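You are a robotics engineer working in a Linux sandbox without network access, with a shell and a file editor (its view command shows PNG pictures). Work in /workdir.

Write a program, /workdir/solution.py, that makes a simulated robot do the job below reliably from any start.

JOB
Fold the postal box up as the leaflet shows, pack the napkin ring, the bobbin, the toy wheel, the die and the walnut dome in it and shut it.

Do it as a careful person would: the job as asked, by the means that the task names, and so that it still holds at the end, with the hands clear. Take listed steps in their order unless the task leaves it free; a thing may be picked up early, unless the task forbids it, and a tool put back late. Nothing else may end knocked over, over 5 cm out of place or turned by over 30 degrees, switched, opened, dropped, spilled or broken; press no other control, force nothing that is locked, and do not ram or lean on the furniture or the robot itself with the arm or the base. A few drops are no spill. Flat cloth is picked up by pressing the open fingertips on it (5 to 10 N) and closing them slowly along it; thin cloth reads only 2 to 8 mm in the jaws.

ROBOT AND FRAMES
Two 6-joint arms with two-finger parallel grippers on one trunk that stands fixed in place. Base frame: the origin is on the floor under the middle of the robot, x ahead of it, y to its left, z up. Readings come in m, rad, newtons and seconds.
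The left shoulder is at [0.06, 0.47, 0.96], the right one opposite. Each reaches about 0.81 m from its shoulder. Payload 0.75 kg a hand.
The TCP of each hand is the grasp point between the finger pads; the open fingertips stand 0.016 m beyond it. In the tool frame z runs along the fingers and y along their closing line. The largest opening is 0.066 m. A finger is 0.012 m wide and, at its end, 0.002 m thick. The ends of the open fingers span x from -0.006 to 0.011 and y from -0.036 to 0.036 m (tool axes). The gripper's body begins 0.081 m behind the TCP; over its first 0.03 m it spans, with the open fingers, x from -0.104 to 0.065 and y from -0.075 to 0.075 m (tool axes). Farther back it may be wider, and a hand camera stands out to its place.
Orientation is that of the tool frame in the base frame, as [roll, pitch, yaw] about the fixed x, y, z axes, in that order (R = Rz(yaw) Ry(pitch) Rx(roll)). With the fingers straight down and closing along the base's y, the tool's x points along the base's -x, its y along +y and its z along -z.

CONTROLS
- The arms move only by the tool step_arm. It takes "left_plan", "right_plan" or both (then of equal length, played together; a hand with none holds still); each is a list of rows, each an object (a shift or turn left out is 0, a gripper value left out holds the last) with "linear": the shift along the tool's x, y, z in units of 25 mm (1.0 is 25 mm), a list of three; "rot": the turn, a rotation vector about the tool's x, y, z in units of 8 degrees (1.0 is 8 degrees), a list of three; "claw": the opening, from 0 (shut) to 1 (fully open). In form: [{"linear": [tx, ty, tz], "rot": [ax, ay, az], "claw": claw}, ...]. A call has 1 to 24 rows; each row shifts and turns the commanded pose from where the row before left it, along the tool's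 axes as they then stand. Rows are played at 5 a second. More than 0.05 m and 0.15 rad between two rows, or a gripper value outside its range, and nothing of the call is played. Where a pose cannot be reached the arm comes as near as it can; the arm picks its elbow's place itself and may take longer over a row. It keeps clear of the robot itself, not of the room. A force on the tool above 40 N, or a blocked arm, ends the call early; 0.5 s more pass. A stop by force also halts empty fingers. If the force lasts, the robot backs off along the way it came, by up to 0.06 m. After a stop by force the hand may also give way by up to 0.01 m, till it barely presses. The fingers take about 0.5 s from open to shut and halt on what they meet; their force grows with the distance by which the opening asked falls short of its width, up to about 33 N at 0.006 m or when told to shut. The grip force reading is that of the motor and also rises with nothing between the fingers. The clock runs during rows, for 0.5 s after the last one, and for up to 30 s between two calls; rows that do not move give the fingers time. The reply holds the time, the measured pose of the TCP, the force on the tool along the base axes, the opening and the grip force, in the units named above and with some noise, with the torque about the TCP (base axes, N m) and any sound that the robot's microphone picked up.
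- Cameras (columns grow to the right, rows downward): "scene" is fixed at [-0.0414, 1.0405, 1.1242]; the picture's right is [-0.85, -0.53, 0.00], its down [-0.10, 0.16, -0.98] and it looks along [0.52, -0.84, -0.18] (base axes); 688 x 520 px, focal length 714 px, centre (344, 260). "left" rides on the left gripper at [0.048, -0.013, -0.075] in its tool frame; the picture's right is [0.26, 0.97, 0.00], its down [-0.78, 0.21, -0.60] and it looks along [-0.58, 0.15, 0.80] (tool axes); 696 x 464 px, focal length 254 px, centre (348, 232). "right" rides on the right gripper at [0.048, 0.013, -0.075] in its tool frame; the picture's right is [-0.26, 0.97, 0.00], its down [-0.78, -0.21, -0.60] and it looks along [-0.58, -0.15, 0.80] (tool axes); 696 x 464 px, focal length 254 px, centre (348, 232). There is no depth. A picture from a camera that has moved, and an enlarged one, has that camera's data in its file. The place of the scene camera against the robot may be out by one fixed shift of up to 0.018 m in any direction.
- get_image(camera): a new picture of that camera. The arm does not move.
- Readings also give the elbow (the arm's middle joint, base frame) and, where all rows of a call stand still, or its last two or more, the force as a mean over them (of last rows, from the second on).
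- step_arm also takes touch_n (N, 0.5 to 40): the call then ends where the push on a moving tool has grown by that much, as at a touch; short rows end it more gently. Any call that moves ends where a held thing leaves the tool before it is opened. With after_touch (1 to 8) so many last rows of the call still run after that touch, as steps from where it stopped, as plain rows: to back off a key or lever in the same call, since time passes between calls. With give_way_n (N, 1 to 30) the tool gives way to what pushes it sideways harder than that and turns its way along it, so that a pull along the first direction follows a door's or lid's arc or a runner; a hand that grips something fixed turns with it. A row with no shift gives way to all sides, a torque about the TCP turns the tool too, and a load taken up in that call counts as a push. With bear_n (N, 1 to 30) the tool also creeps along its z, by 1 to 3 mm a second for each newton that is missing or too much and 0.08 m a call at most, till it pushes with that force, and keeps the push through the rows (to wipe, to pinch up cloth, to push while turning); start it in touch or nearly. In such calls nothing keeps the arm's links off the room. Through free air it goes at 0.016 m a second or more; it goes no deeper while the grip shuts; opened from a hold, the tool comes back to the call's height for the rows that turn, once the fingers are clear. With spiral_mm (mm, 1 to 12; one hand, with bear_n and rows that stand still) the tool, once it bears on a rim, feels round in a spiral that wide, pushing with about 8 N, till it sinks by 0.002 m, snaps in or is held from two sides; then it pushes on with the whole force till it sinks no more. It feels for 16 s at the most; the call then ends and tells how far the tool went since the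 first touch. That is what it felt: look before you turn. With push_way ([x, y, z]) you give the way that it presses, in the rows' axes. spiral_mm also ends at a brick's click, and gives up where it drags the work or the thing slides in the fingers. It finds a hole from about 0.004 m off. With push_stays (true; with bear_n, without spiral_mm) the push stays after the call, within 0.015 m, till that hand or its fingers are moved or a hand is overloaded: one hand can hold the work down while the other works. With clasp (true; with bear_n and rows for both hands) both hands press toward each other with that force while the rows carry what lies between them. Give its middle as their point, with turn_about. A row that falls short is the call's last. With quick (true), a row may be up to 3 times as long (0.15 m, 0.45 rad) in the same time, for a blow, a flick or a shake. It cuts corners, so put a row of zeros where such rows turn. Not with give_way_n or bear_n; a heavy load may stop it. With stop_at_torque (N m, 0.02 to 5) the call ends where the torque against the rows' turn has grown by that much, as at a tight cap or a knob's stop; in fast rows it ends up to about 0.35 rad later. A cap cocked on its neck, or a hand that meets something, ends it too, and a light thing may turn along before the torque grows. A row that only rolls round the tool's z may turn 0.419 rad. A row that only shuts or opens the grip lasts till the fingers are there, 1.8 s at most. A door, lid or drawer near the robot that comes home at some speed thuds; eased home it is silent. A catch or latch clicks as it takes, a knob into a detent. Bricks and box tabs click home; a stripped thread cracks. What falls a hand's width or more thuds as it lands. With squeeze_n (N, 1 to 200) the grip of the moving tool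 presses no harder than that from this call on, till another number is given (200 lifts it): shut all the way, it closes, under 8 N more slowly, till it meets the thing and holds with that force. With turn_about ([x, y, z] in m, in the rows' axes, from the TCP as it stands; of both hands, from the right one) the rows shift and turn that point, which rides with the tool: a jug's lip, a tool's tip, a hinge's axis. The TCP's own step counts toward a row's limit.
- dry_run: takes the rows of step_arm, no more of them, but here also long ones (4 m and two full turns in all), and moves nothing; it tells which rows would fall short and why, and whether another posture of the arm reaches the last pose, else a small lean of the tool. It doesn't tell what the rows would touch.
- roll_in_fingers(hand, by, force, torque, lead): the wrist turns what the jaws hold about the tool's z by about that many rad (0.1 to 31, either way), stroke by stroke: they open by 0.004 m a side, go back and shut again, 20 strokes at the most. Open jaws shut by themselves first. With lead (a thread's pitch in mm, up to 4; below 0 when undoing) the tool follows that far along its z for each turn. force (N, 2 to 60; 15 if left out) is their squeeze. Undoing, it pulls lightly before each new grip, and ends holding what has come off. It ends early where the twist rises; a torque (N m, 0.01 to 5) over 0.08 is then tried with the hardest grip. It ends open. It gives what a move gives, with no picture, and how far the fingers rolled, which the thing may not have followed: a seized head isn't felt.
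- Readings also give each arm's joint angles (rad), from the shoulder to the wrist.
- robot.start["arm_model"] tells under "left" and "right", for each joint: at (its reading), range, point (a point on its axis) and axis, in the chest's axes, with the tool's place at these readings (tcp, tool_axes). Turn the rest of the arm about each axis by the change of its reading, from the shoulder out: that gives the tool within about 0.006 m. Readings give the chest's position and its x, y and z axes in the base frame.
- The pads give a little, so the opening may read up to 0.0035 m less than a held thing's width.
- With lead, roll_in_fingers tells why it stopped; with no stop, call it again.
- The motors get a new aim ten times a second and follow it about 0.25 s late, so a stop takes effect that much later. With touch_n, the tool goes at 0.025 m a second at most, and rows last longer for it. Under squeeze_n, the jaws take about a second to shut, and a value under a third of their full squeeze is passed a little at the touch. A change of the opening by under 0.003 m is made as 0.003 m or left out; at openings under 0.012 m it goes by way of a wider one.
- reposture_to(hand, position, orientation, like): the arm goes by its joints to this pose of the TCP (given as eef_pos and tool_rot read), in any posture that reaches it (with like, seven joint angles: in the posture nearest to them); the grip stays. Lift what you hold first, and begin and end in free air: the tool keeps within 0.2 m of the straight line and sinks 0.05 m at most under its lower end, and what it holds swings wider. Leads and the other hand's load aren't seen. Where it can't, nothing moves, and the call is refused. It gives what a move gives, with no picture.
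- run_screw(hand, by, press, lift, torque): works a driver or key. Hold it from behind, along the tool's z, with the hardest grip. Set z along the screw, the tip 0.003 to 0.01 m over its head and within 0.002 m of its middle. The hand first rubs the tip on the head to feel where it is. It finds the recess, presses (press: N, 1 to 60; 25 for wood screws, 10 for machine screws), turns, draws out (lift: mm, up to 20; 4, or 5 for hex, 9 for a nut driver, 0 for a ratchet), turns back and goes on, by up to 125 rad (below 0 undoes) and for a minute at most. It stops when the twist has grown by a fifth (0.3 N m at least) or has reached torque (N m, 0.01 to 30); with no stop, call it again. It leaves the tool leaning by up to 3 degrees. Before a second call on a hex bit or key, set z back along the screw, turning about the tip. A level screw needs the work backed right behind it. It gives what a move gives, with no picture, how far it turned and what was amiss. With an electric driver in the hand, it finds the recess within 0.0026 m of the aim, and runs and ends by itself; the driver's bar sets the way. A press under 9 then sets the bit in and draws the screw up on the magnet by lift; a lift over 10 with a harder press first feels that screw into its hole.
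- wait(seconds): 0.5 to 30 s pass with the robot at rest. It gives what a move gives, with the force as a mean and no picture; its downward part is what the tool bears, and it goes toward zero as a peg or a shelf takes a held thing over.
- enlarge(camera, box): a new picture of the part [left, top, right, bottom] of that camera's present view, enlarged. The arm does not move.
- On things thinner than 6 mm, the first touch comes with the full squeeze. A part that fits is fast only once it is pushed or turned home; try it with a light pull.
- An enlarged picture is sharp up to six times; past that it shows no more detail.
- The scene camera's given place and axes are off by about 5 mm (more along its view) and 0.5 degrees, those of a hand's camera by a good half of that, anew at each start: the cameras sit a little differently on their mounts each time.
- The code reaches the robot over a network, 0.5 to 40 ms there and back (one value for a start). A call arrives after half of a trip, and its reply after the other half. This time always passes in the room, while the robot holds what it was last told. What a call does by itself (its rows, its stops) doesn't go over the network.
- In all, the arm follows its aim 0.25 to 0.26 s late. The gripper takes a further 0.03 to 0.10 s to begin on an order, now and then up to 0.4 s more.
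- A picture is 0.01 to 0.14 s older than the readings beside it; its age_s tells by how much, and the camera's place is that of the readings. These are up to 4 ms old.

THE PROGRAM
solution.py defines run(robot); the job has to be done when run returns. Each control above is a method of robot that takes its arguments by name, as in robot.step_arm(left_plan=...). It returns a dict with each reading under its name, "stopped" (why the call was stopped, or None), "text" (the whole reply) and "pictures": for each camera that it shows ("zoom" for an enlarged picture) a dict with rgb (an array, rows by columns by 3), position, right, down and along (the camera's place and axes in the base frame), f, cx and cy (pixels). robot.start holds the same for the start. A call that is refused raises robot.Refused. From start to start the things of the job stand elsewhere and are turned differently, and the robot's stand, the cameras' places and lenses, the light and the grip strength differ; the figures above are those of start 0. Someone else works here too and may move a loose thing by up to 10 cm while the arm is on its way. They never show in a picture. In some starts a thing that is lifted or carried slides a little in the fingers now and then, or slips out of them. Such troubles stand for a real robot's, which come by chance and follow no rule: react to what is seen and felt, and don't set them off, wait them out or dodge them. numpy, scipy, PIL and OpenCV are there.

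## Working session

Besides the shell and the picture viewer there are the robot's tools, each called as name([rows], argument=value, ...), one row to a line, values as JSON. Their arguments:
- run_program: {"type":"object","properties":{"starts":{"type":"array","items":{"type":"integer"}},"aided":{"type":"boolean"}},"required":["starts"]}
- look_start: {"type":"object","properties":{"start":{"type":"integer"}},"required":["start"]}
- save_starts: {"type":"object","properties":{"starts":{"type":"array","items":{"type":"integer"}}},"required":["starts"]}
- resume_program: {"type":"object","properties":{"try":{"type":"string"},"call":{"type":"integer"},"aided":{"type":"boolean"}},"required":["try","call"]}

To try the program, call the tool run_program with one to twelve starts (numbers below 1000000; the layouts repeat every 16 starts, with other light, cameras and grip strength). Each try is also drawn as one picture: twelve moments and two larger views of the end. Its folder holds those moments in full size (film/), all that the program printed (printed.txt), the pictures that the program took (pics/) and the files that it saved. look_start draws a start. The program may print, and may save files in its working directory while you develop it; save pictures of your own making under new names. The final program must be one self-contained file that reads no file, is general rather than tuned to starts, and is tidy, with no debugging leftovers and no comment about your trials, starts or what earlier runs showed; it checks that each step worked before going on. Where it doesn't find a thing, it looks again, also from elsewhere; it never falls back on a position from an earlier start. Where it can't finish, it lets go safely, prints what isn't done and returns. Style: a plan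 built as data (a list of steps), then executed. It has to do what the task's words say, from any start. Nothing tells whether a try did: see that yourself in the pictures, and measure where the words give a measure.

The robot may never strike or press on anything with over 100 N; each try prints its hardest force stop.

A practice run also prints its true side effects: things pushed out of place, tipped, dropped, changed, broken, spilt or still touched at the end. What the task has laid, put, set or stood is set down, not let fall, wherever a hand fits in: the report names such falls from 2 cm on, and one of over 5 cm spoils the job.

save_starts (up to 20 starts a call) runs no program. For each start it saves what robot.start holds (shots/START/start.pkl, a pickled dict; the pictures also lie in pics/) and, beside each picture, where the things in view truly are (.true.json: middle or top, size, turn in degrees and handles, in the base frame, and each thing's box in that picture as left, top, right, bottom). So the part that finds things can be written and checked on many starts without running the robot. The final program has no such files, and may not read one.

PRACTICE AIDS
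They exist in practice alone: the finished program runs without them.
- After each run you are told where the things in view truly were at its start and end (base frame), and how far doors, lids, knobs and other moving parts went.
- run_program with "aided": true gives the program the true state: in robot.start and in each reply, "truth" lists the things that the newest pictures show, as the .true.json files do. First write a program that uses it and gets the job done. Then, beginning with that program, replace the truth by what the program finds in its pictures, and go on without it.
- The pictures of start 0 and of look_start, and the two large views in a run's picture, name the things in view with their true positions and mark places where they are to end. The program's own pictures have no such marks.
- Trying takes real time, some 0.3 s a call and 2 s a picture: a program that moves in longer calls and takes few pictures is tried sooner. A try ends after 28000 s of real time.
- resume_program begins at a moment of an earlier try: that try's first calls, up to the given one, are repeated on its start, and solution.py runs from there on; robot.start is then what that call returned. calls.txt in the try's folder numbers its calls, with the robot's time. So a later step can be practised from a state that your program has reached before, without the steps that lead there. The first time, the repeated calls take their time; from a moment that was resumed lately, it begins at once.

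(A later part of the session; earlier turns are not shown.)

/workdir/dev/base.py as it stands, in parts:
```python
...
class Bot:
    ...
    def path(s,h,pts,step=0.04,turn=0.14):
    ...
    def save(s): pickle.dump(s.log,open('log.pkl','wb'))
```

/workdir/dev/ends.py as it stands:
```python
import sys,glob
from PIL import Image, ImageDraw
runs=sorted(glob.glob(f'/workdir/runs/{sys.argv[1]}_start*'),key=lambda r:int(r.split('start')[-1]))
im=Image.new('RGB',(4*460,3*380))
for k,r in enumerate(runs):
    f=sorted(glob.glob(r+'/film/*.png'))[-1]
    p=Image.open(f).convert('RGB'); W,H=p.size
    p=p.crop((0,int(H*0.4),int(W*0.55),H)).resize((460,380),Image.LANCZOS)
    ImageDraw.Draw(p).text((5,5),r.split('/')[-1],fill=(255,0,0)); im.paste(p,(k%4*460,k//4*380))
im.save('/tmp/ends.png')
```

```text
truly, at the end (base frame, m): postal box middle [0.478, 0.064, 0.742], turned 131.0 degrees; postal box inside top [0.477, 0.063, 0.743], turned 131.0 degrees; bobbin middle [0.653, -0.115, 0.756], turned -179.0 degrees; toy wheel middle [0.594, -0.167, 0.75], turned -169.0 degrees; die middle [0.277, -0.393, 0.755], turned 179.0 degrees; walnut dome middle [0.601, -0.118, 0.754], turned 171.0 degrees; leaflet middle [0.44, -0.408, 0.873], turned -136.0 degrees; brass corner pin middle [0.518, 0.378, 0.788], turned -135.0 degrees; brass corner pin middle [0.552, 0.412, 0.788], turned -135.0 degrees; postal box lid flap middle [0.263, -0.124, 0.823], turned to 41.8 degrees (shut 90.0, open 0.0); drilled pin block middle [0.552, 0.378, 0.758], turned -135.0 degrees
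truly, parts that move: postal box right front ear turns from 90 (shut) to 0 (open) degrees: -0 at the start, -40.5 to 170.4 on the way, 89.5 at the end; postal box left side turns from 90 (shut) to 0 (open) degrees: 0 at the start, 0 to 151.4 on the way, 88.5 at the end; postal box inner wall turns from 90 (shut) to 0 (open) degrees: 0 at the start, -1.4 to 121.9 on the way, 96.3 at the end; postal box wall top turns from 90 (shut) to 0 (open) degrees: 0 at the start, -0.4 to 85 on the way, 82.7 at the end; postal box left back ear turns from 90 (shut) to 0 (open) degrees: 0 at the start, -38.8 to 169.8 on the way, 53 at the end; postal box front wall turns from 90 (shut) to 0 (open) degrees: -0 at the start, -2.3 to 90.8 on the way, 89.4 at the end; postal box left front ear turns from 90 (shut) to 0 (open) degrees: -0 at the start, -38.3 to 170.5 on the way, 89.9 at the end; postal box right side turns from 90 (shut) to 0 (open) degrees: 0 at the start, 0 to 151.9 on the way, 88.7 at the end
Trying to fold the right lid wing to 50 degrees: the walnut dome is not in the fingers.
Trying to fold the lid flap to 25 degrees: a move of the right arm was stopped in row 1 (right hand): the force on the tool passed its limit at 43 N (the readings are from after the stop); the commanded pose is now the measured one.
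Giving up: could not lift the lid. Not done: lift the lid; raise the back wall; pack the napkin ring; pack the bobbin; pack the toy wheel; pack the die; pack the walnut dome; shut the lid; press the lid home.

start 121: the program ran to its end; ended at 1623 s after 855 calls; force stops 2, the hardest at 40 N; side effects: none; picture: runs/125_start121/film.png
truly, at the start (base frame, m): postal box middle [0.305, -0.189, 0.741], turned 125.0 degrees; napkin ring middle [0.467, -0.006, 0.754], turned -119.0 degrees; postal box inside top [0.303, -0.19, 0.743], turned 125.0 degrees; bobbin middle [0.499, 0.078, 0.756], turned -147.0 degrees; toy wheel middle [0.503, -0.073, 0.75], turned -99.0 degrees; die middle [0.617, -0.068, 0.755], turned -158.0 degrees; walnut dome middle [0.568, -0.173, 0.754], turned -121.0 degrees; postal box left side middle [0.364, -0.274, 0.741], turned to 0.0 degrees (shut 90.0, open 0.0); postal box right front ear middle [0.336, -0.042, 0.741], turned to -0.0 degrees (shut 90.0, open 0.0); leaflet middle [0.418, -0.435, 0.873], turned -135.0 degrees; postal box left front ear middle [0.454, -0.21, 0.741], turned to -0.0 degrees (shut 90.0, open 0.0); postal box front wall middle [0.393, -0.127, 0.741], turned to -0.0 degrees (shut 90.0, open 0.0); postal box wall top middle [0.414, -0.113, 0.741], turned to 0.0 degrees (shut 90.0, open 0.0); postal box left back ear middle [0.276, -0.335, 0.741], turned to 0.0 degrees (shut 90.0, open 0.0); postal box back wall middle [0.216, -0.251, 0.741], turned to -0.0 degrees (shut 90.0, open 0.0); postal box inner wall middle [0.434, -0.099, 0.741], turned to 0.0 degrees (shut 90.0, open 0.0)
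truly, at the end (base frame, m): postal box middle [0.442, -0.003, 0.741], turned 143.0 degrees; postal box inside top [0.441, -0.004, 0.743], turned 143.0 degrees; leaflet middle [0.418, -0.435, 0.873], turned -135.0 degrees
truly, parts that move: postal box left side turns from 90 (shut) to 0 (open) degrees: 0 at the start, 0 to 150.6 on the way, 88.9 at the end; postal box right front ear turns from 90 (shut) to 0 (open) degrees: -0 at the start, -27.8 to 172 on the way, 89.5 at the end; postal box left front ear turns from 90 (shut) to 0 (open) degrees: -0 at the start, -35.4 to 169 on the way, 89.5 at the end; postal box front wall turns from 90 (shut) to 0 (open) degrees: -0 at the start, -1.3 to 90.8 on the way, 89.3 at the end; postal box wall top turns from 90 (shut) to 0 (open) degrees: 0 at the start, -0.4 to 87.7 on the way, 85.9 at the end; postal box left back ear turns from 90 (shut) to 0 (open) degrees: 0 at the start, -35.9 to 172 on the way, 89.7 at the end; postal box back wall turns from 90 (shut) to 0 (open) degrees: -0 at the start, -1.4 to 90.6 on the way, 87.4 at the end; postal box inner wall turns from 90 (shut) to 0 (open) degrees: 0 at the start, 0 to 123.7 on the way, 93.1 at the end
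Trying to fold the right side to 84 degrees: a move of the right arm was stopped in row 7 (right hand): the force on the tool passed its limit at 40 N (the readings are from after the stop); the commanded pose is now the measured one.
Trying to fold the left side to 24 degrees: a move of the right arm was stopped in row 3 (right hand): the force on the tool passed its limit at 40 N (the readings are from after the stop); the commanded pose is now the measured one.
The box is folded, packed and shut.

start 122: the program ran to its end; ended at 1891 s after 1000 calls; force stops 1, the hardest at 40 N; side effects: none; picture: runs/125_start122/film.png
truly, at the start (base frame, m): postal box middle [0.258, -0.25, 0.741], turned 133.0 degrees; napkin ring middle [0.496, -0.037, 0.754], turned -132.0 degrees; postal box inside top [0.257, -0.252, 0.743], turned 133.0 degrees; bobbin middle [0.514, 0.044, 0.756], turned -129.0 degrees; toy wheel middle [0.485, -0.138, 0.75], turned -158.0 degrees; die middle [0.576, 0.009, 0.755], turned -133.0 degrees; walnut dome middle [0.561, -0.088, 0.754], turned -121.0 degrees; leaflet middle [0.41, -0.431, 0.873], turned -135.0 degrees; postal box left front ear middle [0.409, -0.252, 0.741], turned to -0.0 degrees (shut 90.0, open 0.0); postal box left side middle [0.328, -0.326, 0.741], turned to 0.0 degrees (shut 90.0, open 0.0); postal box right front ear middle [0.27, -0.1, 0.741], turned to -0.0 degrees (shut 90.0, open 0.0); postal box left back ear middle [0.249, -0.399, 0.741], turned to 0.0 degrees (shut 90.0, open 0.0); postal box front wall middle [0.338, -0.177, 0.741], turned to -0.0 degrees (shut 90.0, open 0.0); postal box inner wall middle [0.374, -0.144, 0.741], turned to 0.0 degrees (shut 90.0, open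 0.0); postal box wall top middle [0.356, -0.16, 0.741], turned to 0.0 degrees (shut 90.0, open 0.0); postal box back wall middle [0.179, -0.324, 0.741], turned to -0.0 degrees (shut 90.0, open 0.0)
truly, at the end (base frame, m): postal box middle [0.427, 0.001, 0.741], turned 145.0 degrees; postal box inside top [0.426, 0.0, 0.743], turned 145.0 degrees; leaflet middle [0.41, -0.431, 0.873], turned -135.0 degrees; brass corner pin middle [0.518, 0.378, 0.788], turned -135.0 degrees; brass corner pin middle [0.552, 0.344, 0.788], turned -135.0 degrees
truly, parts that move: postal box left front ear turns from 90 (shut) to 0 (open) degrees: -0 at the start, -34.7 to 170.5 on the way, 89.5 at the end; postal box left side turns from 90 (shut) to 0 (open) degrees: 0 at the start, 0 to 150.4 on the way, 88.7 at the end; postal box right front ear turns from 90 (shut) to 0 (open) degrees: -0 at the start, -27.9 to 170.2 on the way, 89.5 at the end; postal box left back ear turns from 90 (shut) to 0 (open) degrees: 0 at the start, -35.3 to 169.9 on the way, 89.5 at the end; postal box front wall turns from 90 (shut) to 0 (open) degrees: -0 at the start, -1.8 to 90.7 on the way, 89.4 at the end; postal box inner wall turns from 90 (shut) to 0 (open) degrees: 0 at the start, 0 to 154.5 on the way, 98.5 at the end; postal box wall top turns from 90 (shut) to 0 (open) degrees: 0 at the start, -0.5 to 83.1 on the way, 80.4 at the end; postal box back wall turns from 90 (shut) to 0 (open) degrees: -0 at the start, -5 to 90.6 on the way, 87.2 at the end
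Trying to fold the right side to 55 degrees: a move of the right arm was stopped in row 4 (right hand): the force on the tool passed its limit at 40 N (the readings are from after the stop); the commanded pose is now the measured one.
The box is folded, packed and shut.

start 123: the program ran to its end; ended at 1917 s after 1002 calls; force stops 2, the hardest at 40 N; side effects: none; picture: runs/125_start123/film.png
truly, at the start (base frame, m): postal box middle [0.317, -0.192, 0.741], turned 139.0 degrees; napkin ring middle [0.454, 0.048, 0.754], turned -151.0 degrees; postal box inside top [0.316, -0.193, 0.743], turned 139.0 degrees; bobbin middle [0.566, 0.068, 0.756], turned -143.0 degrees; toy wheel middle [0.487, -0.028, 0.75], turned -164.0 degrees; die middle [0.603, -0.064, 0.755], turned -113.0 degrees; walnut dome middle [0.541, -0.111, 0.754], turned -99.0 degrees; postal box left side middle [0.395, -0.259, 0.741], turned to 0.0 degrees (shut 90.0, open 0.0); postal box front wall middle [0.388, -0.11, 0.741], turned to -0.0 degrees (shut 90.0, open 0.0); postal box left front ear middle [0.467, -0.175, 0.741], turned to -0.0 degrees (shut 90.0, open 0.0); postal box wall top middle [0.404, -0.091, 0.741], turned to 0.0 degrees (shut 90.0, open 0.0); leaflet middle [0.42, -0.425, 0.873], turned -135.0 degrees; postal box inner wall middle [0.42, -0.072, 0.741], turned to 0.0 degrees (shut 90.0, open 0.0); postal box back wall middle [0.246, -0.274, 0.741], turned to -0.0 degrees (shut 90.0, open 0.0); postal box right front ear middle [0.311, -0.041, 0.741], turned to -0.0 degrees (shut 90.0, open 0.0); postal box right side middle [0.239, -0.125, 0.741], turned to 0.0 degrees (shut 90.0, open 0.0)
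truly, at the end (base frame, m): postal box middle [0.436, 0.005, 0.741], turned 145.0 degrees; postal box inside top [0.435, 0.003, 0.743], turned 145.0 degrees; leaflet middle [0.42, -0.425, 0.873], turned -135.0 degrees
truly, parts that move: postal box left side turns from 90 (shut) to 0 (open) degrees: 0 at the start, 0 to 150.3 on the way, 88.6 at the end; postal box front wall turns from 90 (shut) to 0 (open) degrees: -0 at the start, -1.9 to 90.7 on the way, 89.4 at the end; postal box left front ear turns from 90 (shut) to 0 (open) degrees: -0 at the start, -34.1 to 172 on the way, 89.5 at the end; postal box wall top turns from 90 (shut) to 0 (open) degrees: 0 at the start, -0.4 to 81.2 on the way, 78.8 at the end; postal box inner wall turns from 90 (shut) to 0 (open) degrees: 0 at the start, -0.2 to 154.5 on the way, 100.1 at the end; postal box back wall turns from 90 (shut) to 0 (open) degrees: -0 at the start, -0.9 to 90.6 on the way, 87.2 at the end; postal box right front ear turns from 90 (shut) to 0 (open) degrees: -0 at the start, -31.7 to 172 on the way, 89.5 at the end; postal box right side turns from 90 (shut) to 0 (open) degrees: 0 at the start, 0 to 149.6 on the way, 89.3 at the end
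Trying to fold the right side to 24 degrees: a move of the right arm was stopped in row 3 (right hand): the force on the tool passed its limit at 40 N (the readings are from after the stop); the commanded pose is now the measured one.
Trying to fold the right side to 24 degrees: a move of the right arm was stopped in row 3 (right hand): the force on the tool passed its limit at 40 N (the readings are from after the stop); the commanded pose is now the measured one.
Trying to turn the right back ear in: the bobbin is not in the fingers.
The box is folded, packed and shut.

start 124: the program ran to its end; ended at 1809 s after 945 calls; force stops 1, the hardest at 40 N; side effects: none; picture: runs/125_start124/film.png
truly, at the start (base frame, m): postal box middle [0.277, -0.226, 0.741], turned 135.0 degrees; napkin ring middle [0.415, -0.021, 0.754], turned -156.0 degrees; postal box inside top [0.276, -0.227, 0.743], turned 135.0 degrees; bobbin middle [0.515, 0.066, 0.756], turned -105.0 degrees; toy wheel middle [0.492, -0.065, 0.75], turned -113.0 degrees; die middle [0.546, -0.118, 0.755], turned -159.0 degrees; walnut dome middle [0.606, -0.071, 0.754], turned -168.0 degrees; leaflet middle [0.399, -0.445, 0.873], turned -136.0 degrees; postal box left side middle [0.35, -0.299, 0.741], turned to 0.0 degrees (shut 90.0, open 0.0); postal box left back ear middle [0.274, -0.374, 0.741], turned to 0.0 degrees (shut 90.0, open 0.0); postal box left front ear middle [0.428, -0.221, 0.741], turned to -0.0 degrees (shut 90.0, open 0.0); postal box back wall middle [0.201, -0.302, 0.741], turned to -0.0 degrees (shut 90.0, open 0.0); postal box front wall middle [0.354, -0.149, 0.741], turned to -0.0 degrees (shut 90.0, open 0.0); postal box wall top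 middle [0.372, -0.132, 0.741], turned to 0.0 degrees (shut 90.0, open 0.0); postal box inner wall middle [0.389, -0.114, 0.741], turned to 0.0 degrees (shut 90.0, open 0.0); postal box left lid wing middle [0.191, -0.443, 0.741], turned to 0.0 degrees (shut 90.0, open 0.0)
truly, at the end (base frame, m): postal box middle [0.431, -0.025, 0.741], turned 145.0 degrees; postal box inside top [0.43, -0.027, 0.743], turned 145.0 degrees; leaflet middle [0.399, -0.445, 0.873], turned -136.0 degrees
truly, parts that move: postal box left side turns from 90 (shut) to 0 (open) degrees: 0 at the start, 0 to 149.3 on the way, 88.6 at the end; postal box left back ear turns from 90 (shut) to 0 (open) degrees: 0 at the start, -31.6 to 172 on the way, 90.5 at the end; postal box left front ear turns from 90 (shut) to 0 (open) degrees: -0 at the start, -31.2 to 171.5 on the way, 89.5 at the end; postal box back wall turns from 90 (shut) to 0 (open) degrees: -0 at the start, -1.7 to 90.6 on the way, 87.9 at the end; postal box front wall turns from 90 (shut) to 0 (open) degrees: -0 at the start, -0.9 to 90.7 on the way, 89.4 at the end; postal box wall top turns from 90 (shut) to 0 (open) degrees: 0 at the start, -0.4 to 81 on the way, 79.8 at the end; postal box inner wall turns from 90 (shut) to 0 (open) degrees: 0 at the start, 0 to 154.4 on the way, 99.1 at the end; postal box left lid wing turns from 90 (shut) to 0 (open) degrees: 0 at the start, 0 to 172 on the way, 93.8 at the end
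Trying to fold the right side to 24 degrees: the napkin ring was not where it had been seen.
Trying to fold the left side to 24 degrees: a move of the right arm was stopped in row 3 (right hand): the force on the tool passed its limit at 40 N (the readings are from after the stop); the commanded pose is now the measured one.
The box is folded, packed and shut.

start 125: the program ran to its end; ended at 1804 s after 947 calls; force stops 1, the hardest at 40 N; side effects: none; picture: runs/125_start125/film.png
truly, at the start (base frame, m): postal box middle [0.27, -0.239, 0.741], turned 124.0 degrees; napkin ring middle [0.471, -0.063, 0.754], turned -118.0 degrees; postal box inside top [0.269, -0.24, 0.743], turned 124.0 degrees; bobbin middle [0.488, 0.062, 0.756], turned -115.0 degrees; toy wheel middle [0.36, -0.028, 0.75], turned -165.0 degrees; die middle [0.533, -0.163, 0.755], turned -89.0 degrees; walnut dome middle [0.569, -0.092, 0.754], turned -126.0 degrees; postal box right front ear middle [0.306, -0.092, 0.741], turned to -0.0 degrees (shut 90.0, open 0.0); leaflet middle [0.42, -0.425, 0.873], turned -135.0 degrees; postal box inner wall middle [0.402, -0.152, 0.742], turned to 0.0 degrees (shut 90.0, open 0.0); postal box wall top middle [0.381, -0.166, 0.741], turned to -0.0 degrees (shut 90.0, open 0.0); postal box left front ear middle [0.419, -0.264, 0.741], turned to -0.0 degrees (shut 90.0, open 0.0); postal box front wall middle [0.361, -0.179, 0.741], turned to -0.0 degrees (shut 90.0, open 0.0); postal box left side middle [0.327, -0.325, 0.741], turned to 0.0 degrees (shut 90.0, open 0.0); postal box right side middle [0.213, -0.153, 0.741], turned to 0.0 degrees (shut 90.0, open 0.0); postal box left back ear middle [0.237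, -0.384, 0.741], turned to 0.0 degrees (shut 90.0, open 0.0)
truly, at the end (base frame, m): postal box middle [0.406, -0.041, 0.741], turned 144.0 degrees; postal box inside top [0.405, -0.042, 0.743], turned 144.0 degrees; leaflet middle [0.42, -0.425, 0.873], turned -135.0 degrees
truly, parts that move: postal box right front ear turns from 90 (shut) to 0 (open) degrees: -0 at the start, -31.7 to 172 on the way, 89.5 at the end; postal box inner wall turns from 90 (shut) to 0 (open) degrees: 0 at the start, 0 to 154.5 on the way, 99.6 at the end; postal box wall top turns from 90 (shut) to 0 (open) degrees: -0 at the start, -0.3 to 81.8 on the way, 79.3 at the end; postal box left front ear turns from 90 (shut) to 0 (open) degrees: -0 at the start, -28.7 to 171.5 on the way, 89.5 at the end; postal box front wall turns from 90 (shut) to 0 (open) degrees: -0 at the start, -0.8 to 90.8 on the way, 89.4 at the end; postal box left side turns from 90 (shut) to 0 (open) degrees: 0 at the start, 0 to 148.9 on the way, 89.6 at the end; postal box right side turns from 90 (shut) to 0 (open) degrees: 0 at the start, 0 to 150 on the way, 89.6 at the end; postal box left back ear turns from 90 (shut) to 0 (open) degrees: 0 at the start, -29 to 169.1 on the way, 89.7 at the end
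Trying to fold the lid flap to 25 degrees: a move of the right arm was stopped in row 1 (right hand): the force on the tool passed its limit at 40 N (the readings are from after the stop); the commanded pose is now the measured one.
The box is folded, packed and shut.

start 126: the program ran to its end; ended at 1938 s after 995 calls; force stops 1, the hardest at 40 N; side effects: none; picture: runs/125_start126/film.png
truly, at the start (base frame, m): postal box middle [0.531, -0.196, 0.741], turned -175.0 degrees; napkin ring middle [0.456, 0.033, 0.754], turned -90.0 degrees; postal box inside top [0.531, -0.197, 0.743], turned -175.0 degrees; bobbin middle [0.549, 0.169, 0.756], turned -86.0 degrees; toy wheel middle [0.604, 0.059, 0.75], turned -82.0 degrees; die middle [0.572, 0.23, 0.755], turned -72.0 degrees; walnut dome middle [0.642, 0.137, 0.754], turned -84.0 degrees; postal box right side middle [0.428, -0.205, 0.741], turned to 0.0 degrees (shut 90.0, open 0.0); postal box right front ear middle [0.418, -0.095, 0.741], turned to -0.0 degrees (shut 90.0, open 0.0); postal box right back ear middle [0.438, -0.312, 0.741], turned to 0.0 degrees (shut 90.0, open 0.0); postal box front wall middle [0.521, -0.088, 0.741], turned to -0.0 degrees (shut 90.0, open 0.0); postal box wall top middle [0.519, -0.063, 0.741], turned to 0.0 degrees (shut 90.0, open 0.0); postal box inner wall middle [0.517, -0.039, 0.741], turned to 0.0 degrees (shut 90.0, open 0.0); postal box back wall middle [0.54, -0.304, 0.741], turned to -0.0 degrees (shut 90.0, open 0.0); brass corner pin middle [0.347, 0.433, 0.788], turned -90.0 degrees; brass corner pin middle [0.299, 0.433, 0.788], turned -90.0 degrees
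truly, at the end (base frame, m): postal box middle [0.463, -0.006, 0.741], turned 179.0 degrees; postal box inside top [0.463, -0.008, 0.743], turned 179.0 degrees; brass corner pin middle [0.299, 0.481, 0.788], turned -90.0 degrees; brass corner pin middle [0.299, 0.433, 0.788], turned -90.0 degrees; brass corner pin middle [0.347, 0.481, 0.788], turned -90.0 degrees; brass corner pin middle [0.347, 0.433, 0.788], turned -90.0 degrees; drilled pin block middle [0.323, 0.457, 0.758], turned -90.0 degrees; cross divider middle [0.28, 0.602, 0.771], turned -90.0 degrees; cross divider middle [0.328, 0.602, 0.771], turned -90.0 degrees; cross divider middle [0.376, 0.602, 0.771], turned -90.0 degrees; small slotted board middle [0.328, 0.603, 0.749], turned -90.0 degrees; walnut bay lid middle [0.46, 0.468, 0.756], turned -90.0 degrees; pine bay lid middle [0.46, 0.608, 0.756], turned -90.0 degrees; pine bay lid middle [0.546, 0.468, 0.756], turned -90.0 degrees
truly, parts that move: postal box right side turns from 90 (shut) to 0 (open) degrees: 0 at the start, 0 to 150.4 on the way, 89.4 at the end; postal box right front ear turns from 90 (shut) to 0 (open) degrees: -0 at the start, -34 to 172 on the way, 89.5 at the end; postal box right back ear turns from 90 (shut) to 0 (open) degrees: 0 at the start, -34.5 to 171.3 on the way, 89.6 at the end; postal box front wall turns from 90 (shut) to 0 (open) degrees: -0 at the start, -2.3 to 90.7 on the way, 89.4 at the end; postal box wall top turns from 90 (shut) to 0 (open) degrees: 0 at the start, -0.3 to 80.2 on the way, 79.2 at the end; postal box inner wall turns from 90 (shut) to 0 (open) degrees: 0 at the start, 0 to 154.4 on the way, 99.7 at the end; postal box back wall turns from 90 (shut) to 0 (open) degrees: -0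 at the start, -0.8 to 90.6 on the way, 87.2 at the end; postal box left front ear turns from 90 (shut) to 0 (open) degrees: -0 at the start, -43.4 to 171.5 on the way, 89.5 at the end
Trying to turn the left front ear in: the bobbin was not where it had been seen.
Trying to turn the left front ear in: a move of the right arm was stopped in row 2 (right hand): the force on the tool passed its limit at 40 N (the readings are from after the stop); the commanded pose is now the measured one.
The box is folded, packed and shut.

start 127: the program ran to its end; ended at 2070 s after 998 calls; force stops 0; side effects: none; picture: runs/125_start127/film.png
truly, at the start (base frame, m): postal box middle [0.308, -0.21, 0.741], turned 140.0 degrees; napkin ring middle [0.46, 0.038, 0.754], turned -167.0 degrees; postal box inside top [0.307, -0.211, 0.743], turned 140.0 degrees; bobbin middle [0.519, 0.08, 0.756], turned -146.0 degrees; toy wheel middle [0.514, -0.096, 0.75], turned -135.0 degrees; die middle [0.545, 0.003, 0.755], turned -97.0 degrees; walnut dome middle [0.59, -0.114, 0.754], turned -120.0 degrees; leaflet middle [0.424, -0.413, 0.873], turned -133.0 degrees; postal box right front ear middle [0.3, -0.059, 0.741], turned to -0.0 degrees (shut 90.0, open 0.0); postal box left side middle [0.388, -0.276, 0.741], turned to 0.0 degrees (shut 90.0, open 0.0); postal box inner wall middle [0.409, -0.089, 0.741], turned to 0.0 degrees (shut 90.0, open 0.0); postal box wall top middle [0.394, -0.107, 0.741], turned to 0.0 degrees (shut 90.0, open 0.0); postal box left front ear middle [0.458, -0.191, 0.741], turned to -0.0 degrees (shut 90.0, open 0.0); postal box front wall middle [0.378, -0.126, 0.741], turned to -0.0 degrees (shut 90.0, open 0.0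); postal box left back ear middle [0.318, -0.358, 0.741], turned to 0.0 degrees (shut 90.0, open 0.0); postal box back wall middle [0.239, -0.293, 0.741], turned to -0.0 degrees (shut 90.0, open 0.0)
truly, at the end (base frame, m): postal box middle [0.463, 0.03, 0.741], turned 140.0 degrees; postal box inside top [0.462, 0.029, 0.743], turned 140.0 degrees; leaflet middle [0.424, -0.413, 0.873], turned -133.0 degrees; brass corner pin middle [0.552, 0.344, 0.788], turned -135.0 degrees; brass corner pin middle [0.586, 0.378, 0.788], turned -135.0 degrees; drilled pin block middle [0.552, 0.378, 0.758], turned -135.0 degrees
truly, parts that move: postal box right front ear turns from 90 (shut) to 0 (open) degrees: -0 at the start, -42.6 to 171.7 on the way, 89.5 at the end; postal box left side turns from 90 (shut) to 0 (open) degrees: 0 at the start, 0 to 150.1 on the way, 88.8 at the end; postal box inner wall turns from 90 (shut) to 0 (open) degrees: 0 at the start, -1.4 to 121.4 on the way, 94.3 at the end; postal box wall top turns from 90 (shut) to 0 (open) degrees: 0 at the start, -0.4 to 86.6 on the way, 84.7 at the end; postal box left front ear turns from 90 (shut) to 0 (open) degrees: -0 at the start, -33.9 to 172 on the way, 89.5 at the end; postal box front wall turns from 90 (shut) to 0 (open) degrees: -0 at the start, -2 to 90.8 on the way, 89.3 at the end; postal box left back ear turns from 90 (shut) to 0 (open) degrees: 0 at the start, -34.4 to 169.8 on the way, 89.3 at the end; postal box back wall turns from 90 (shut) to 0 (open) degrees: -0 at the start, -2 to 90.6 on the way, 87.2 at the end
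Trying to fold the right side to 24 degrees: something is under the napkin ring.
Trying to turn the right back ear in: the left arm fell short.
Trying to pack the bobbin: the bobbin was not where it had been seen.
Trying to pack the bobbin: the bobbin is not in the fingers.
The box is folded, packed and shut.

start 128: the program ran to its end; ended at 1903 s after 970 calls; force stops 1, the hardest at 40 N; side effects: none; picture: runs/125_start128/film.png
truly, at the start (base frame, m): postal box middle [0.539, -0.195, 0.741], turned 179.0 degrees; napkin ring middle [0.47, 0.077, 0.754], turned -84.0 degrees; postal box inside top [0.539, -0.196, 0.743], turned 179.0 degrees; bobbin middle [0.589, 0.221, 0.756], turned -76.0 degrees; toy wheel middle [0.591, 0.071, 0.75], turned -118.0 degrees; die middle [0.695, 0.192, 0.755], turned -42.0 degrees; walnut dome middle [0.663, 0.124, 0.754], turned -111.0 degrees; postal box right front ear middle [0.438, -0.083, 0.741], turned to -0.0 degrees (shut 90.0, open 0.0); postal box right side middle [0.436, -0.193, 0.741], turned to 0.0 degrees (shut 90.0, open 0.0); cross divider middle [0.328, 0.602, 0.771], turned -90.0 degrees; cross divider middle [0.28, 0.602, 0.771], turned -90.0 degrees; cross divider middle [0.376, 0.602, 0.771], turned -90.0 degrees; postal box right back ear middle [0.434, -0.3, 0.741], turned to 0.0 degrees (shut 90.0, open 0.0); postal box front wall middle [0.541, -0.086, 0.741], turned to -0.0 degrees (shut 90.0, open 0.0); small slotted board middle [0.328, 0.603, 0.749], turned -90.0 degrees; postal box wall top middle [0.541, -0.061, 0.741], turned to 0.0 degrees (shut 90.0, open 0.0)
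truly, at the end (base frame, m): postal box inside top [0.475, 0.023, 0.743], turned 178.0 degrees; brass corner pin middle [0.299, 0.481, 0.788], turned -90.0 degrees; brass corner pin middle [0.299, 0.433, 0.788], turned -90.0 degrees; brass corner pin middle [0.347, 0.481, 0.788], turned -90.0 degrees; brass corner pin middle [0.347, 0.433, 0.788], turned -90.0 degrees; drilled pin block middle [0.323, 0.457, 0.758], turned -90.0 degrees; cross divider middle [0.328, 0.602, 0.771], turned -90.0 degrees; cross divider middle [0.376, 0.602, 0.771], turned -90.0 degrees; walnut bay lid middle [0.46, 0.468, 0.756], turned -90.0 degrees; pine bay lid middle [0.46, 0.608, 0.756], turned -90.0 degrees; pine bay lid middle [0.546, 0.468, 0.756], turned -90.0 degrees
truly, parts that move: postal box right front ear turns from 90 (shut) to 0 (open) degrees: -0 at the start, -37.2 to 171.9 on the way, 89.5 at the end; postal box right side turns from 90 (shut) to 0 (open) degrees: 0 at the start, 0 to 151.1 on the way, 89.4 at the end; postal box right back ear turns from 90 (shut) to 0 (open) degrees: 0 at the start, -37.7 to 172 on the way, 89.4 at the end; postal box front wall turns from 90 (shut) to 0 (open) degrees: -0 at the start, -2.1 to 90.7 on the way, 89.4 at the end; postal box wall top turns from 90 (shut) to 0 (open) degrees: 0 at the start, -0.3 to 83.2 on the way, 80.5 at the end; postal box back wall turns from 90 (shut) to 0 (open) degrees: -0 at the start, -0.6 to 90.6 on the way, 87.2 at the end; postal box left back ear turns from 90 (shut) to 0 (open) degrees: 0 at the start, -27.7 to 171.4 on the way, 89.5 at the end; postal box lid turns from 90 (shut) to 0 (open) degrees: 0 at the start, -1.2 to 94.3 on the way, 94.3 at the end
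Trying to fold the left side to 55 degrees: a move of the right arm was stopped in row 4 (right hand): the force on the tool passed its limit at 40 N (the readings are from after the stop); the commanded pose is now the measured one.
Trying to pack the napkin ring: the napkin ring was not where it had been seen.
The box is folded, packed and shut.
```

```bash
cd /workdir; python dev/ends.py 125; sed -n 385,470p src/j_two.py | head -5; sed -n 368,436p src/j_two.py; tail -130 runs/125_start120/calls.txt | awk '{printf "%s:%s:%s ",$1,$2,substr($4,1,1)}'; ls runs/125_start120/pics | grep png | sort -n | tail -30 | tr '\n' ' '
```

```text
        return {**angles, "back wall": 18 * DEG}

    @staticmethod
    def pose(angles, back, along, flip, lean, out=15.0, opening=0.0):
        """The hold on the flap: as the lid lies, or with the lid straight and the back wall at an angle."""
def lid_height(angles):
    """How high the lid's end is, mm."""
    return crease("lid flap", angles)[0][2] / MM


class Lift:
    """Take the lid by its flap and lift it, pulled taut, till its end stays off the table."""

    tries = 5
    what = "lift the lid"
    panels = ["back wall", "lid", "lid flap"]
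    pull = 12

    def done(self, world):
        return lid_height(world.angles) > 32 and bend(world.angles, "back wall") > 6

    def result(self, angles):
        return {**angles, "back wall": 18 * DEG}

    @staticmethod
    def pose(angles, back, along, flip, lean, out=15.0, opening=0.0):
        """The hold on the flap: as the lid lies, or with the lid straight and the back wall at an angle."""
        E, t = panel_frames(angles if back is None else {**angles, "back wall": back * DEG, "lid": 0.0})["lid flap"]
        R = axes(E[:, 0], flip * E[:, 2]) @ turn(Y_ * lean * DEG)
        return E @ (-292.4 - out, along, 0) * MM + t - R @ TIP, R, opening * MM

    def ways(self, angles):
        solids, ways = panel_solids(angles, 8 * MM), []
        lifted_lid = panel_solids({**angles, "back wall": 60 * DEG, "lid": 0.0}, 8 * MM)
        holders = pins([(u, 0, 1.5) for u in (-55, -30, 0)], solids + lifted_lid, panel_solids(angles, 4 * MM))
        for holder in holders:                                  # far from the back wall, the base lifts with it
            holder.cost += 6 * (holder.support[0, 0] + 0.055)
        for top, along, flip, lean in product((60, 50), (0, 25, -25), (1, -1), (0, 12, -12, 24, -24)):
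            grip = along, flip, lean
            way = Way([self.pose(angles, None, *grip, 65, 30), *(self.pose(angles, b, *grip) for b in (None, 25, top)),
                       self.pose(angles, top / 2 - 3, *grip, 65, 30)],
                      (lean / 45) ** 2 + abs(along) / 200 + (60 - top) / 50, [(-0.08, 0, 0)], grip=grip, top=top)
            if way.room(solids) > 0:
                ways.append(way.held_by("back", holders))
        return ways

    def do(self, world, way):
        arm = world.arms[way.hand]

        def at(back, *more):
            return world.to_base(self.pose(world.angles, back, *way.grip, *more))

        take_places(world, way, at(None, 65, 30), 27)
        world.look(arm.hand, ["lid flap"])
        arm.move([at(None, 42, 30)], free=True)
        arm.move([at(None, 15, 30)], free=True)
        arm.grip(0, squeeze_n=200)
        note(world, arm, "grip", 2)
        if not 0.8 * MM < arm.width < 4.5 * MM:
            raise Failed("the flap is not in the fingers")
        rest, B = springs_back("back wall", way.top - 12), box_frame(world.place)[1]
        up = np.linspace(np.arcsin(lid_height(world.angles) / 206) / DEG, way.top, 16)[1:]
        for part, pull in ((up[:9], 9), (up[9:], self.pull), (np.linspace(way.top, rest, 7)[1:], 0)):
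            arm.play([(arm.joints_for(*at(back)[:2]), 0.0, 0, 0, B @ (-cos(back), 0, sin(back)) * pull) for back in part])
            note(world, arm, f"lid {part[-1]:.0f}", 2)
        arm.grip(30 * MM)
        arm.move([at(rest, 65, 30)], step=12 * MM)
        unpin(world, way.holders[0])
        world.angles, self.pull = {**world.angles, "back wall": rest * DEG}, min(self.pull + 3, 18)
        world.disturbed()
        world.inspect(arm.hand, self.panels)


class Raise:
935:1805.0:s 936:1805.0:g 937:1807.2:s 938:1809.1:s 939:1810.8:s 940:1813.0:s 941:1817.3:s 942:1820.0:s 943:1822.5:s 944:1824.3:s 945:1826.2:s 946:1828.3:s 947:1834.8:s 948:1838.9:s 949:1843.3:s 950:1845.0:s 951:1846.1:s 952:1846.1:g 953:1847.9:s 954:1848.9:s 955:1849.8:s 956:1850.5:s 957:1851.2:s 958:1852.0:s 959:1852.0:g 960:1853.6:s 961:1855.3:s 962:1856.4:s 963:1858.7:s 964:1860.5:s 965:1862.3:s 966:1863.4:s 967:1865.1:s 968:1867.3:s 969:1871.0:s 970:1871.0:g 971:1876.1:s 972:1878.0:s 973:1878.0:g 974:1879.8:s 975:1880.7:s 976:1881.7:s 977:1882.4:s 978:1883.1:s 979:1883.8:s 980:1883.8:g 981:1885.5:s 982:1887.2:s 983:1888.3:s 984:1890.7:s 985:1892.4:s 986:1894.1:s 987:1895.2:s 988:1897.0:s 989:1899.3:s 990:1904.0:s 991:1905.1:s 992:1905.1:g 993:1911.8:s 994:1912.9:s 995:1917.5:s 996:1921.8:s 997:1923.3:s 998:1923.3:g 999:1925.1:s 1000:1926.3:s 1001:1927.0:s 1002:1927.7:s 1003:1928.4:s 1004:1930.2:s 1005:1931.9:s 1006:1934.2:s 1007:1936.2:s 1008:1936.3:g 1009:1941.7:s 1010:1946.2:s 1011:1948.6:s 1012:1948.6:g 1013:1950.4:s 1014:1951.3:s 1015:1952.3:s 1016:1953.0:s 1017:1953.7:s 1018:1954.4:s 1019:1954.4:g 1020:1956.0:s 1021:1957.8:s 1022:1958.9:s 1023:1961.2:s 1024:1962.9:s 1025:1964.7:s 1026:1965.8:s 1027:1967.5:s 1028:1969.8:s 1029:1974.5:s 1030:1975.9:s 1031:1975.9:g 1032:1980.6:s 1033:1982.2:s 1034:1986.0:s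 1035:1986.0:g 1036:1991.9:s 1037:1996.2:s 1038:1997.5:s 1039:1997.5:g 1040:1999.4:s 1041:2000.3:s 1042:2001.2:s 1043:2001.9:s 1044:2002.6:s 1045:2003.4:s 1046:2003.4:g 1047:2005.2:s 1048:2006.9:s 1049:2008.0:s 1050:2010.4:s 1051:2012.1:s 1052:2013.8:s 1053:2014.9:s 1054:2016.7:s 1055:2019.0:s 1056:2023.7:s 1057:2025.0:s 1058:2025.0:g 1059:2029.8:s 1060:2030.7:s 1061:2033.2:s 1062:2033.2:g 1063:2038.0:s 1064:2039.9:s 901_right.png 921_right.png 924_right.png 940_right.png 942_right.png 951_right.png 954_right.png 957_right.png 960_right.png 964_left.png 969_left.png 976_right.png 991_right.png 997_left.png 1014_left.png 1021_right.png 1032_right.png 1035_left.png 1042_right.png 1054_right.png 1060_left.png 1070_left.png 1075_left.png 1082_right.png 1094_right.png 1098_right.png 1102_left.png 1109_right.png 1121_right.png 1125_right.png 
```

View /tmp/ends.png

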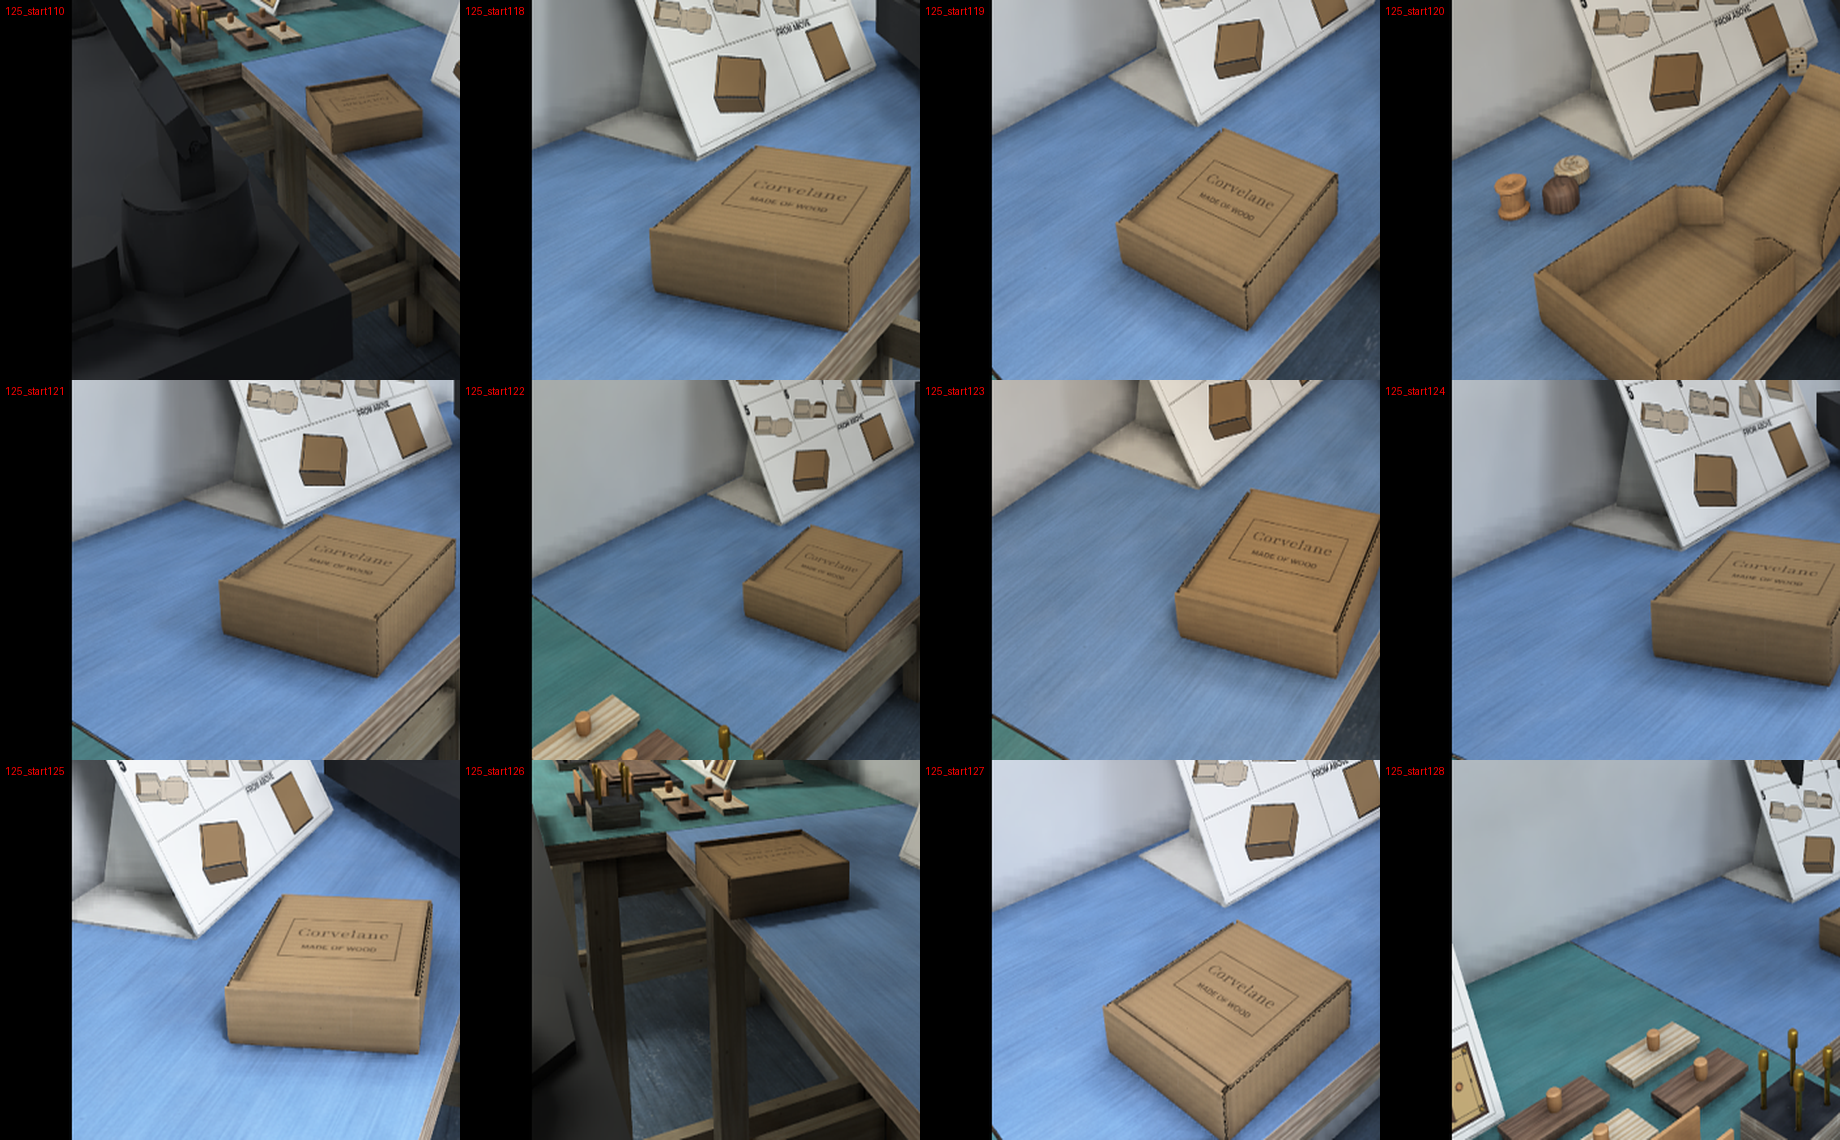

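View /workdir/runs/125_start120/film.png

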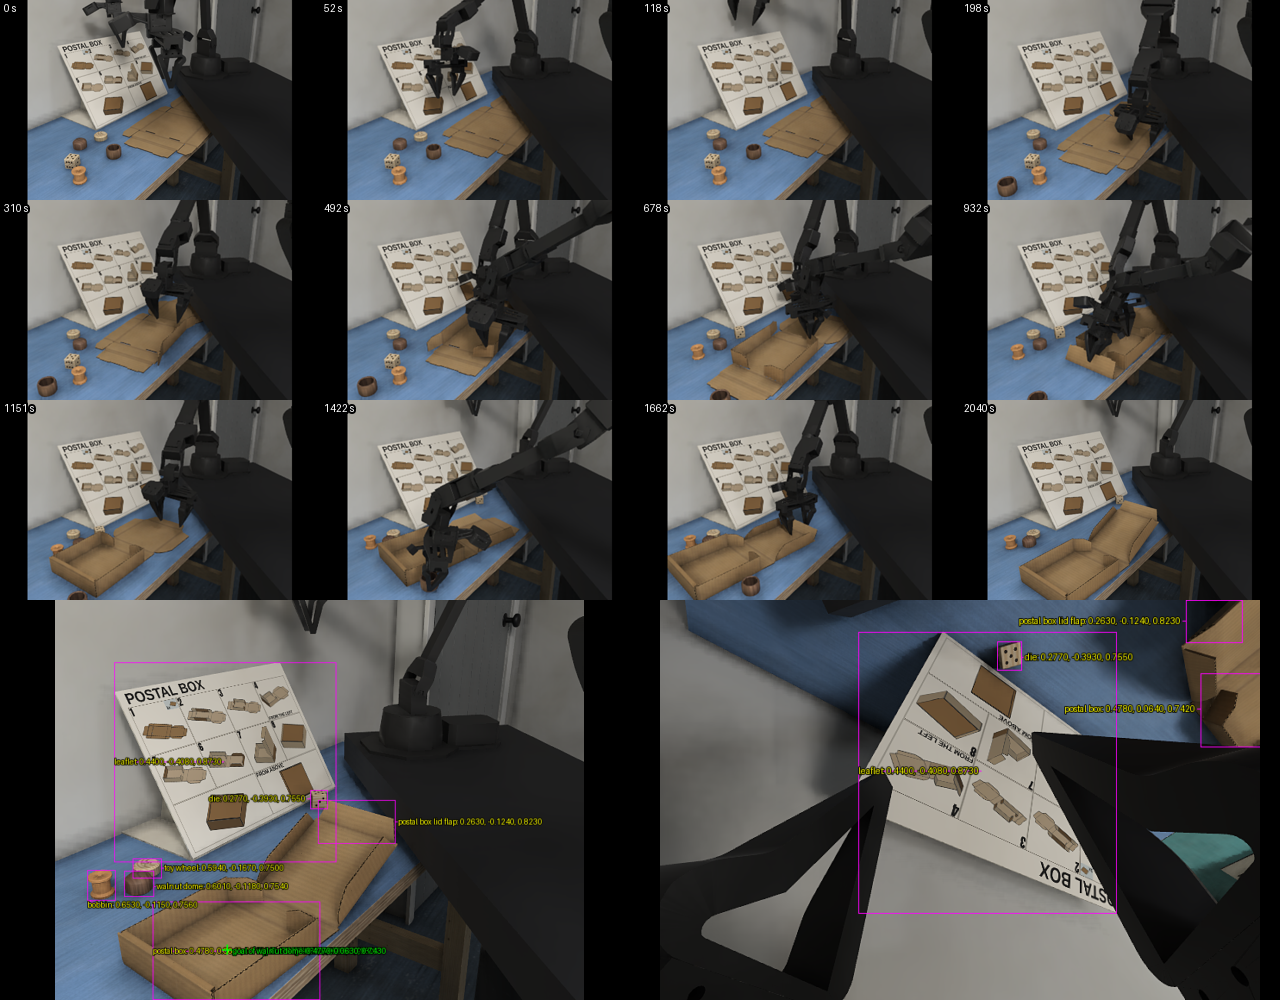

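```bash
cd /workdir; python - <<'E'
from PIL import Image, ImageDraw
import glob,os
fs=sorted(glob.glob('runs/125_start120/pics/*.png'),key=lambda f:int(os.path.basename(f).split('_')[0]))
print([os.path.basename(f)[:-4] for f in fs[-75:]])
pick=[f for f in fs if int(os.path.basename(f).split('_')[0]) in (921,940,951,960,964,969,976,991,997,1014,1032,1054)]
m=Image.new('RGB',(520*4,347*3))
for i,f in enumerate(pick):
    im=Image.open(f).convert('RGB').resize((520,347)); ImageDraw.Draw(im).text((5,5),os.path.basename(f),fill='red'); m.paste(im,((i%4)*520,(i//4)*347))
m.save('/tmp/m120.png')
E
sed -n 58,150p src/j_two.py
```

```text
['560_left', '564_right', '571_left', '584_left', '587_right', '595_left', '616_right', '637_left', '639_left', '649_left', '654_right', '664_right', '668_right', '682_right', '684_right', '705_right', '708_right', '721_right', '729_right', '731_right', '733_right', '738_left', '742_right', '753_right', '755_right', '757_right', '759_right', '777_right', '779_right', '797_right', '802_left', '816_right', '837_right', '841_right', '852_right', '855_right', '858_right', '863_left', '867_right', '869_right', '875_left', '882_right', '894_right', '896_right', '899_right', '901_right', '921_right', '924_right', '940_right', '942_right', '951_right', '954_right', '957_right', '960_right', '964_left', '969_left', '976_right', '991_right', '997_left', '1014_left', '1021_right', '1032_right', '1035_left', '1042_right', '1054_right', '1060_left', '1070_left', '1075_left', '1082_right', '1094_right', '1098_right', '1102_left', '1109_right', '1121_right', '1125_right']
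    arm.move(poses, step=20 * MM)


class Ear:
    """Take an ear by its faces and swing it in about its upright crease, then pinch it against the side wall."""

    tries = 5
    PEAK = 171

    def __init__(self, name):
        self.name, self.side = name, name.split()[0] + " side"
        self.what, self.panels = f"turn the {name} in", [self.side, name]
        self.u, self.v = 1 if "front" in name else -1, 1 if "right" in name else -1

    def done(self, world):
        return bend(world.angles, self.name) > 80

    def result(self, angles):
        return bent(angles, self.name, 88)

    def gripping(self, flip, lean, side, angle, lift=0.0, opening=0.0):
        E, t = panel_frames({self.side: side * DEG, self.name: angle * DEG})[self.name]
        R = axes(E @ (0, -self.v, 0), flip * E[:, 2]) @ turn(Y_ * lean * DEG)
        return E @ (self.u * 117, self.v * 105.5, 0) * MM + t - R @ TIP + UP * lift * MM, R, opening * MM

    def pinching(self, flip, lean, angle, lift=0.0):
        """One finger behind the ear, which is at this angle, and the other outside the side wall."""
        frames = panel_frames({self.side: 85 * DEG, self.name: angle * DEG})
        (E, t), (wall, origin) = frames[self.name], frames[self.side]
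        R = axes(wall @ (0, -self.v, 0), flip * wall[:, 2]) @ turn(Y_ * lean * DEG)
        finger = (finger_points(flip, (0, 20 / cos(lean))) - TIP) @ R.T @ E
        at = E @ (np.array([self.u * 111, self.v * 102.5, -1.5]) * MM - (finger[:, 0].mean(), 0, finger[:, 2].max())) + t
        opening = (at - origin) @ wall[:, 2] + np.interp(angle, (40, 80, 110, 150, 165), (30, 14, 7, 5, 1.5)) * MM
        return at - R @ (TIP + Y_ * flip * opening / 2) + UP * lift * MM, R, opening

    def leaving(self, flip, lean, opening, lift=0.0):
        """The outer finger keeps the side wall upright while the inner lets the ear go."""
        p, R, gap = self.pinching(flip, lean, self.PEAK, lift)
        return p + R[:, 1] * flip * (opening * MM - gap + 3 * MM) / 2, R, opening * MM

    def ways(self, angles):
        spots = [(u, v * self.v, 1.5) for u, v in ((-40 * self.u, 0), (165, -50), (-170, -50), (-260, -30))]
        solids, ways = panel_solids(angles, 8 * MM), []
        holders = pins(spots, solids, panel_solids(angles, 4 * MM))
        before = np.array([holder.support[0, 0] > 0.083 * self.u for holder in holders])
        for *grip, role in product((1, -1), (0, 11, -11, 22, -22), ("front", "back")):
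            way = Way([self.gripping(*grip, 87, -13, 45, 38), *(self.gripping(*grip, 87, a) for a in (-13, 20, 55, 90, 122)),
                       *(self.pinching(*grip, *at) for at in ((40, 30), (90,), (self.PEAK,))), self.leaving(*grip, 62, 45)],
                      (grip[1] / 45) ** 2, [(0.066 * self.u, 0.053 * self.v, 0)], grip=grip)
            if way.room(solids) > 0:
                ways.append(way.held_by(role, holders, allowed=before == (role == "back")))
        return ways

    def do(self, world, way):
        arm = world.arms[way.hand]
        take_places(world, way, world.to_base(self.gripping(*way.grip, 87, -13, 45, 38)), 22)
        world.look(arm.hand, self.panels)
        if bend(world.angles, self.name) < 50:
            self.swing(world, arm, way.grip)
        self.pinch(world, arm, way.grip)
        unpin(world, way.holders[0])
        world.angles = self.result(world.angles)
        world.disturbed()
        world.inspect(arm.hand, self.panels)

    def swing(self, world, arm, grip):
        def at(*figures):
            return world.to_base(self.gripping(*grip, *figures))

        rest, start = bend(world.angles, self.side), bend(world.angles, self.name)
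        side = np.clip(rest, 84, 87)
        arm.move([at(rest, start, 23, 38)], free=True)
        arm.move([at(rest, start, 0, 38)], free=True)
        arm.grip(0, squeeze_n=200)
        note(world, arm, "grip")
        if not 0.8 * MM < arm.width < 4.5 * MM:
            raise Failed("the ear is not in the fingers")
        arc = np.r_[np.linspace(start, 122, 18)[1:], np.linspace(122, 66, 8)[1:]]
        arm.move([at(side, a, 1) for a in arc], spin=8.3 * DEG, step=12 * MM, rest=0)
        arm.grip(24 * MM)
        arm.move([at(side, 66, 30, 24)], step=12 * MM, rest=0)
        world.angles = bent(world.angles, self.name, 60)

    def pinch(self, world, arm, grip):
        def at(*figures):
            return world.to_base(self.pinching(*grip, *figures))

        arm.move([at(38, 27)], spin=8 * DEG, step=10 * MM, free=True, squeeze_n=200)
        arm.move([at(38)], free=True)
        for arc in ((50, 65, 80, 95), (110, 125, 140), (152, 162, self.PEAK)):
            arm.move([at(a) for a in arc], step=8 * MM)
            note(world, arm, f"ear {arc[-1]}", 2)
            if np.linalg.norm(arm.pose(arm.goal)[0] - arm.pose()[0]) > 16 * MM:
```

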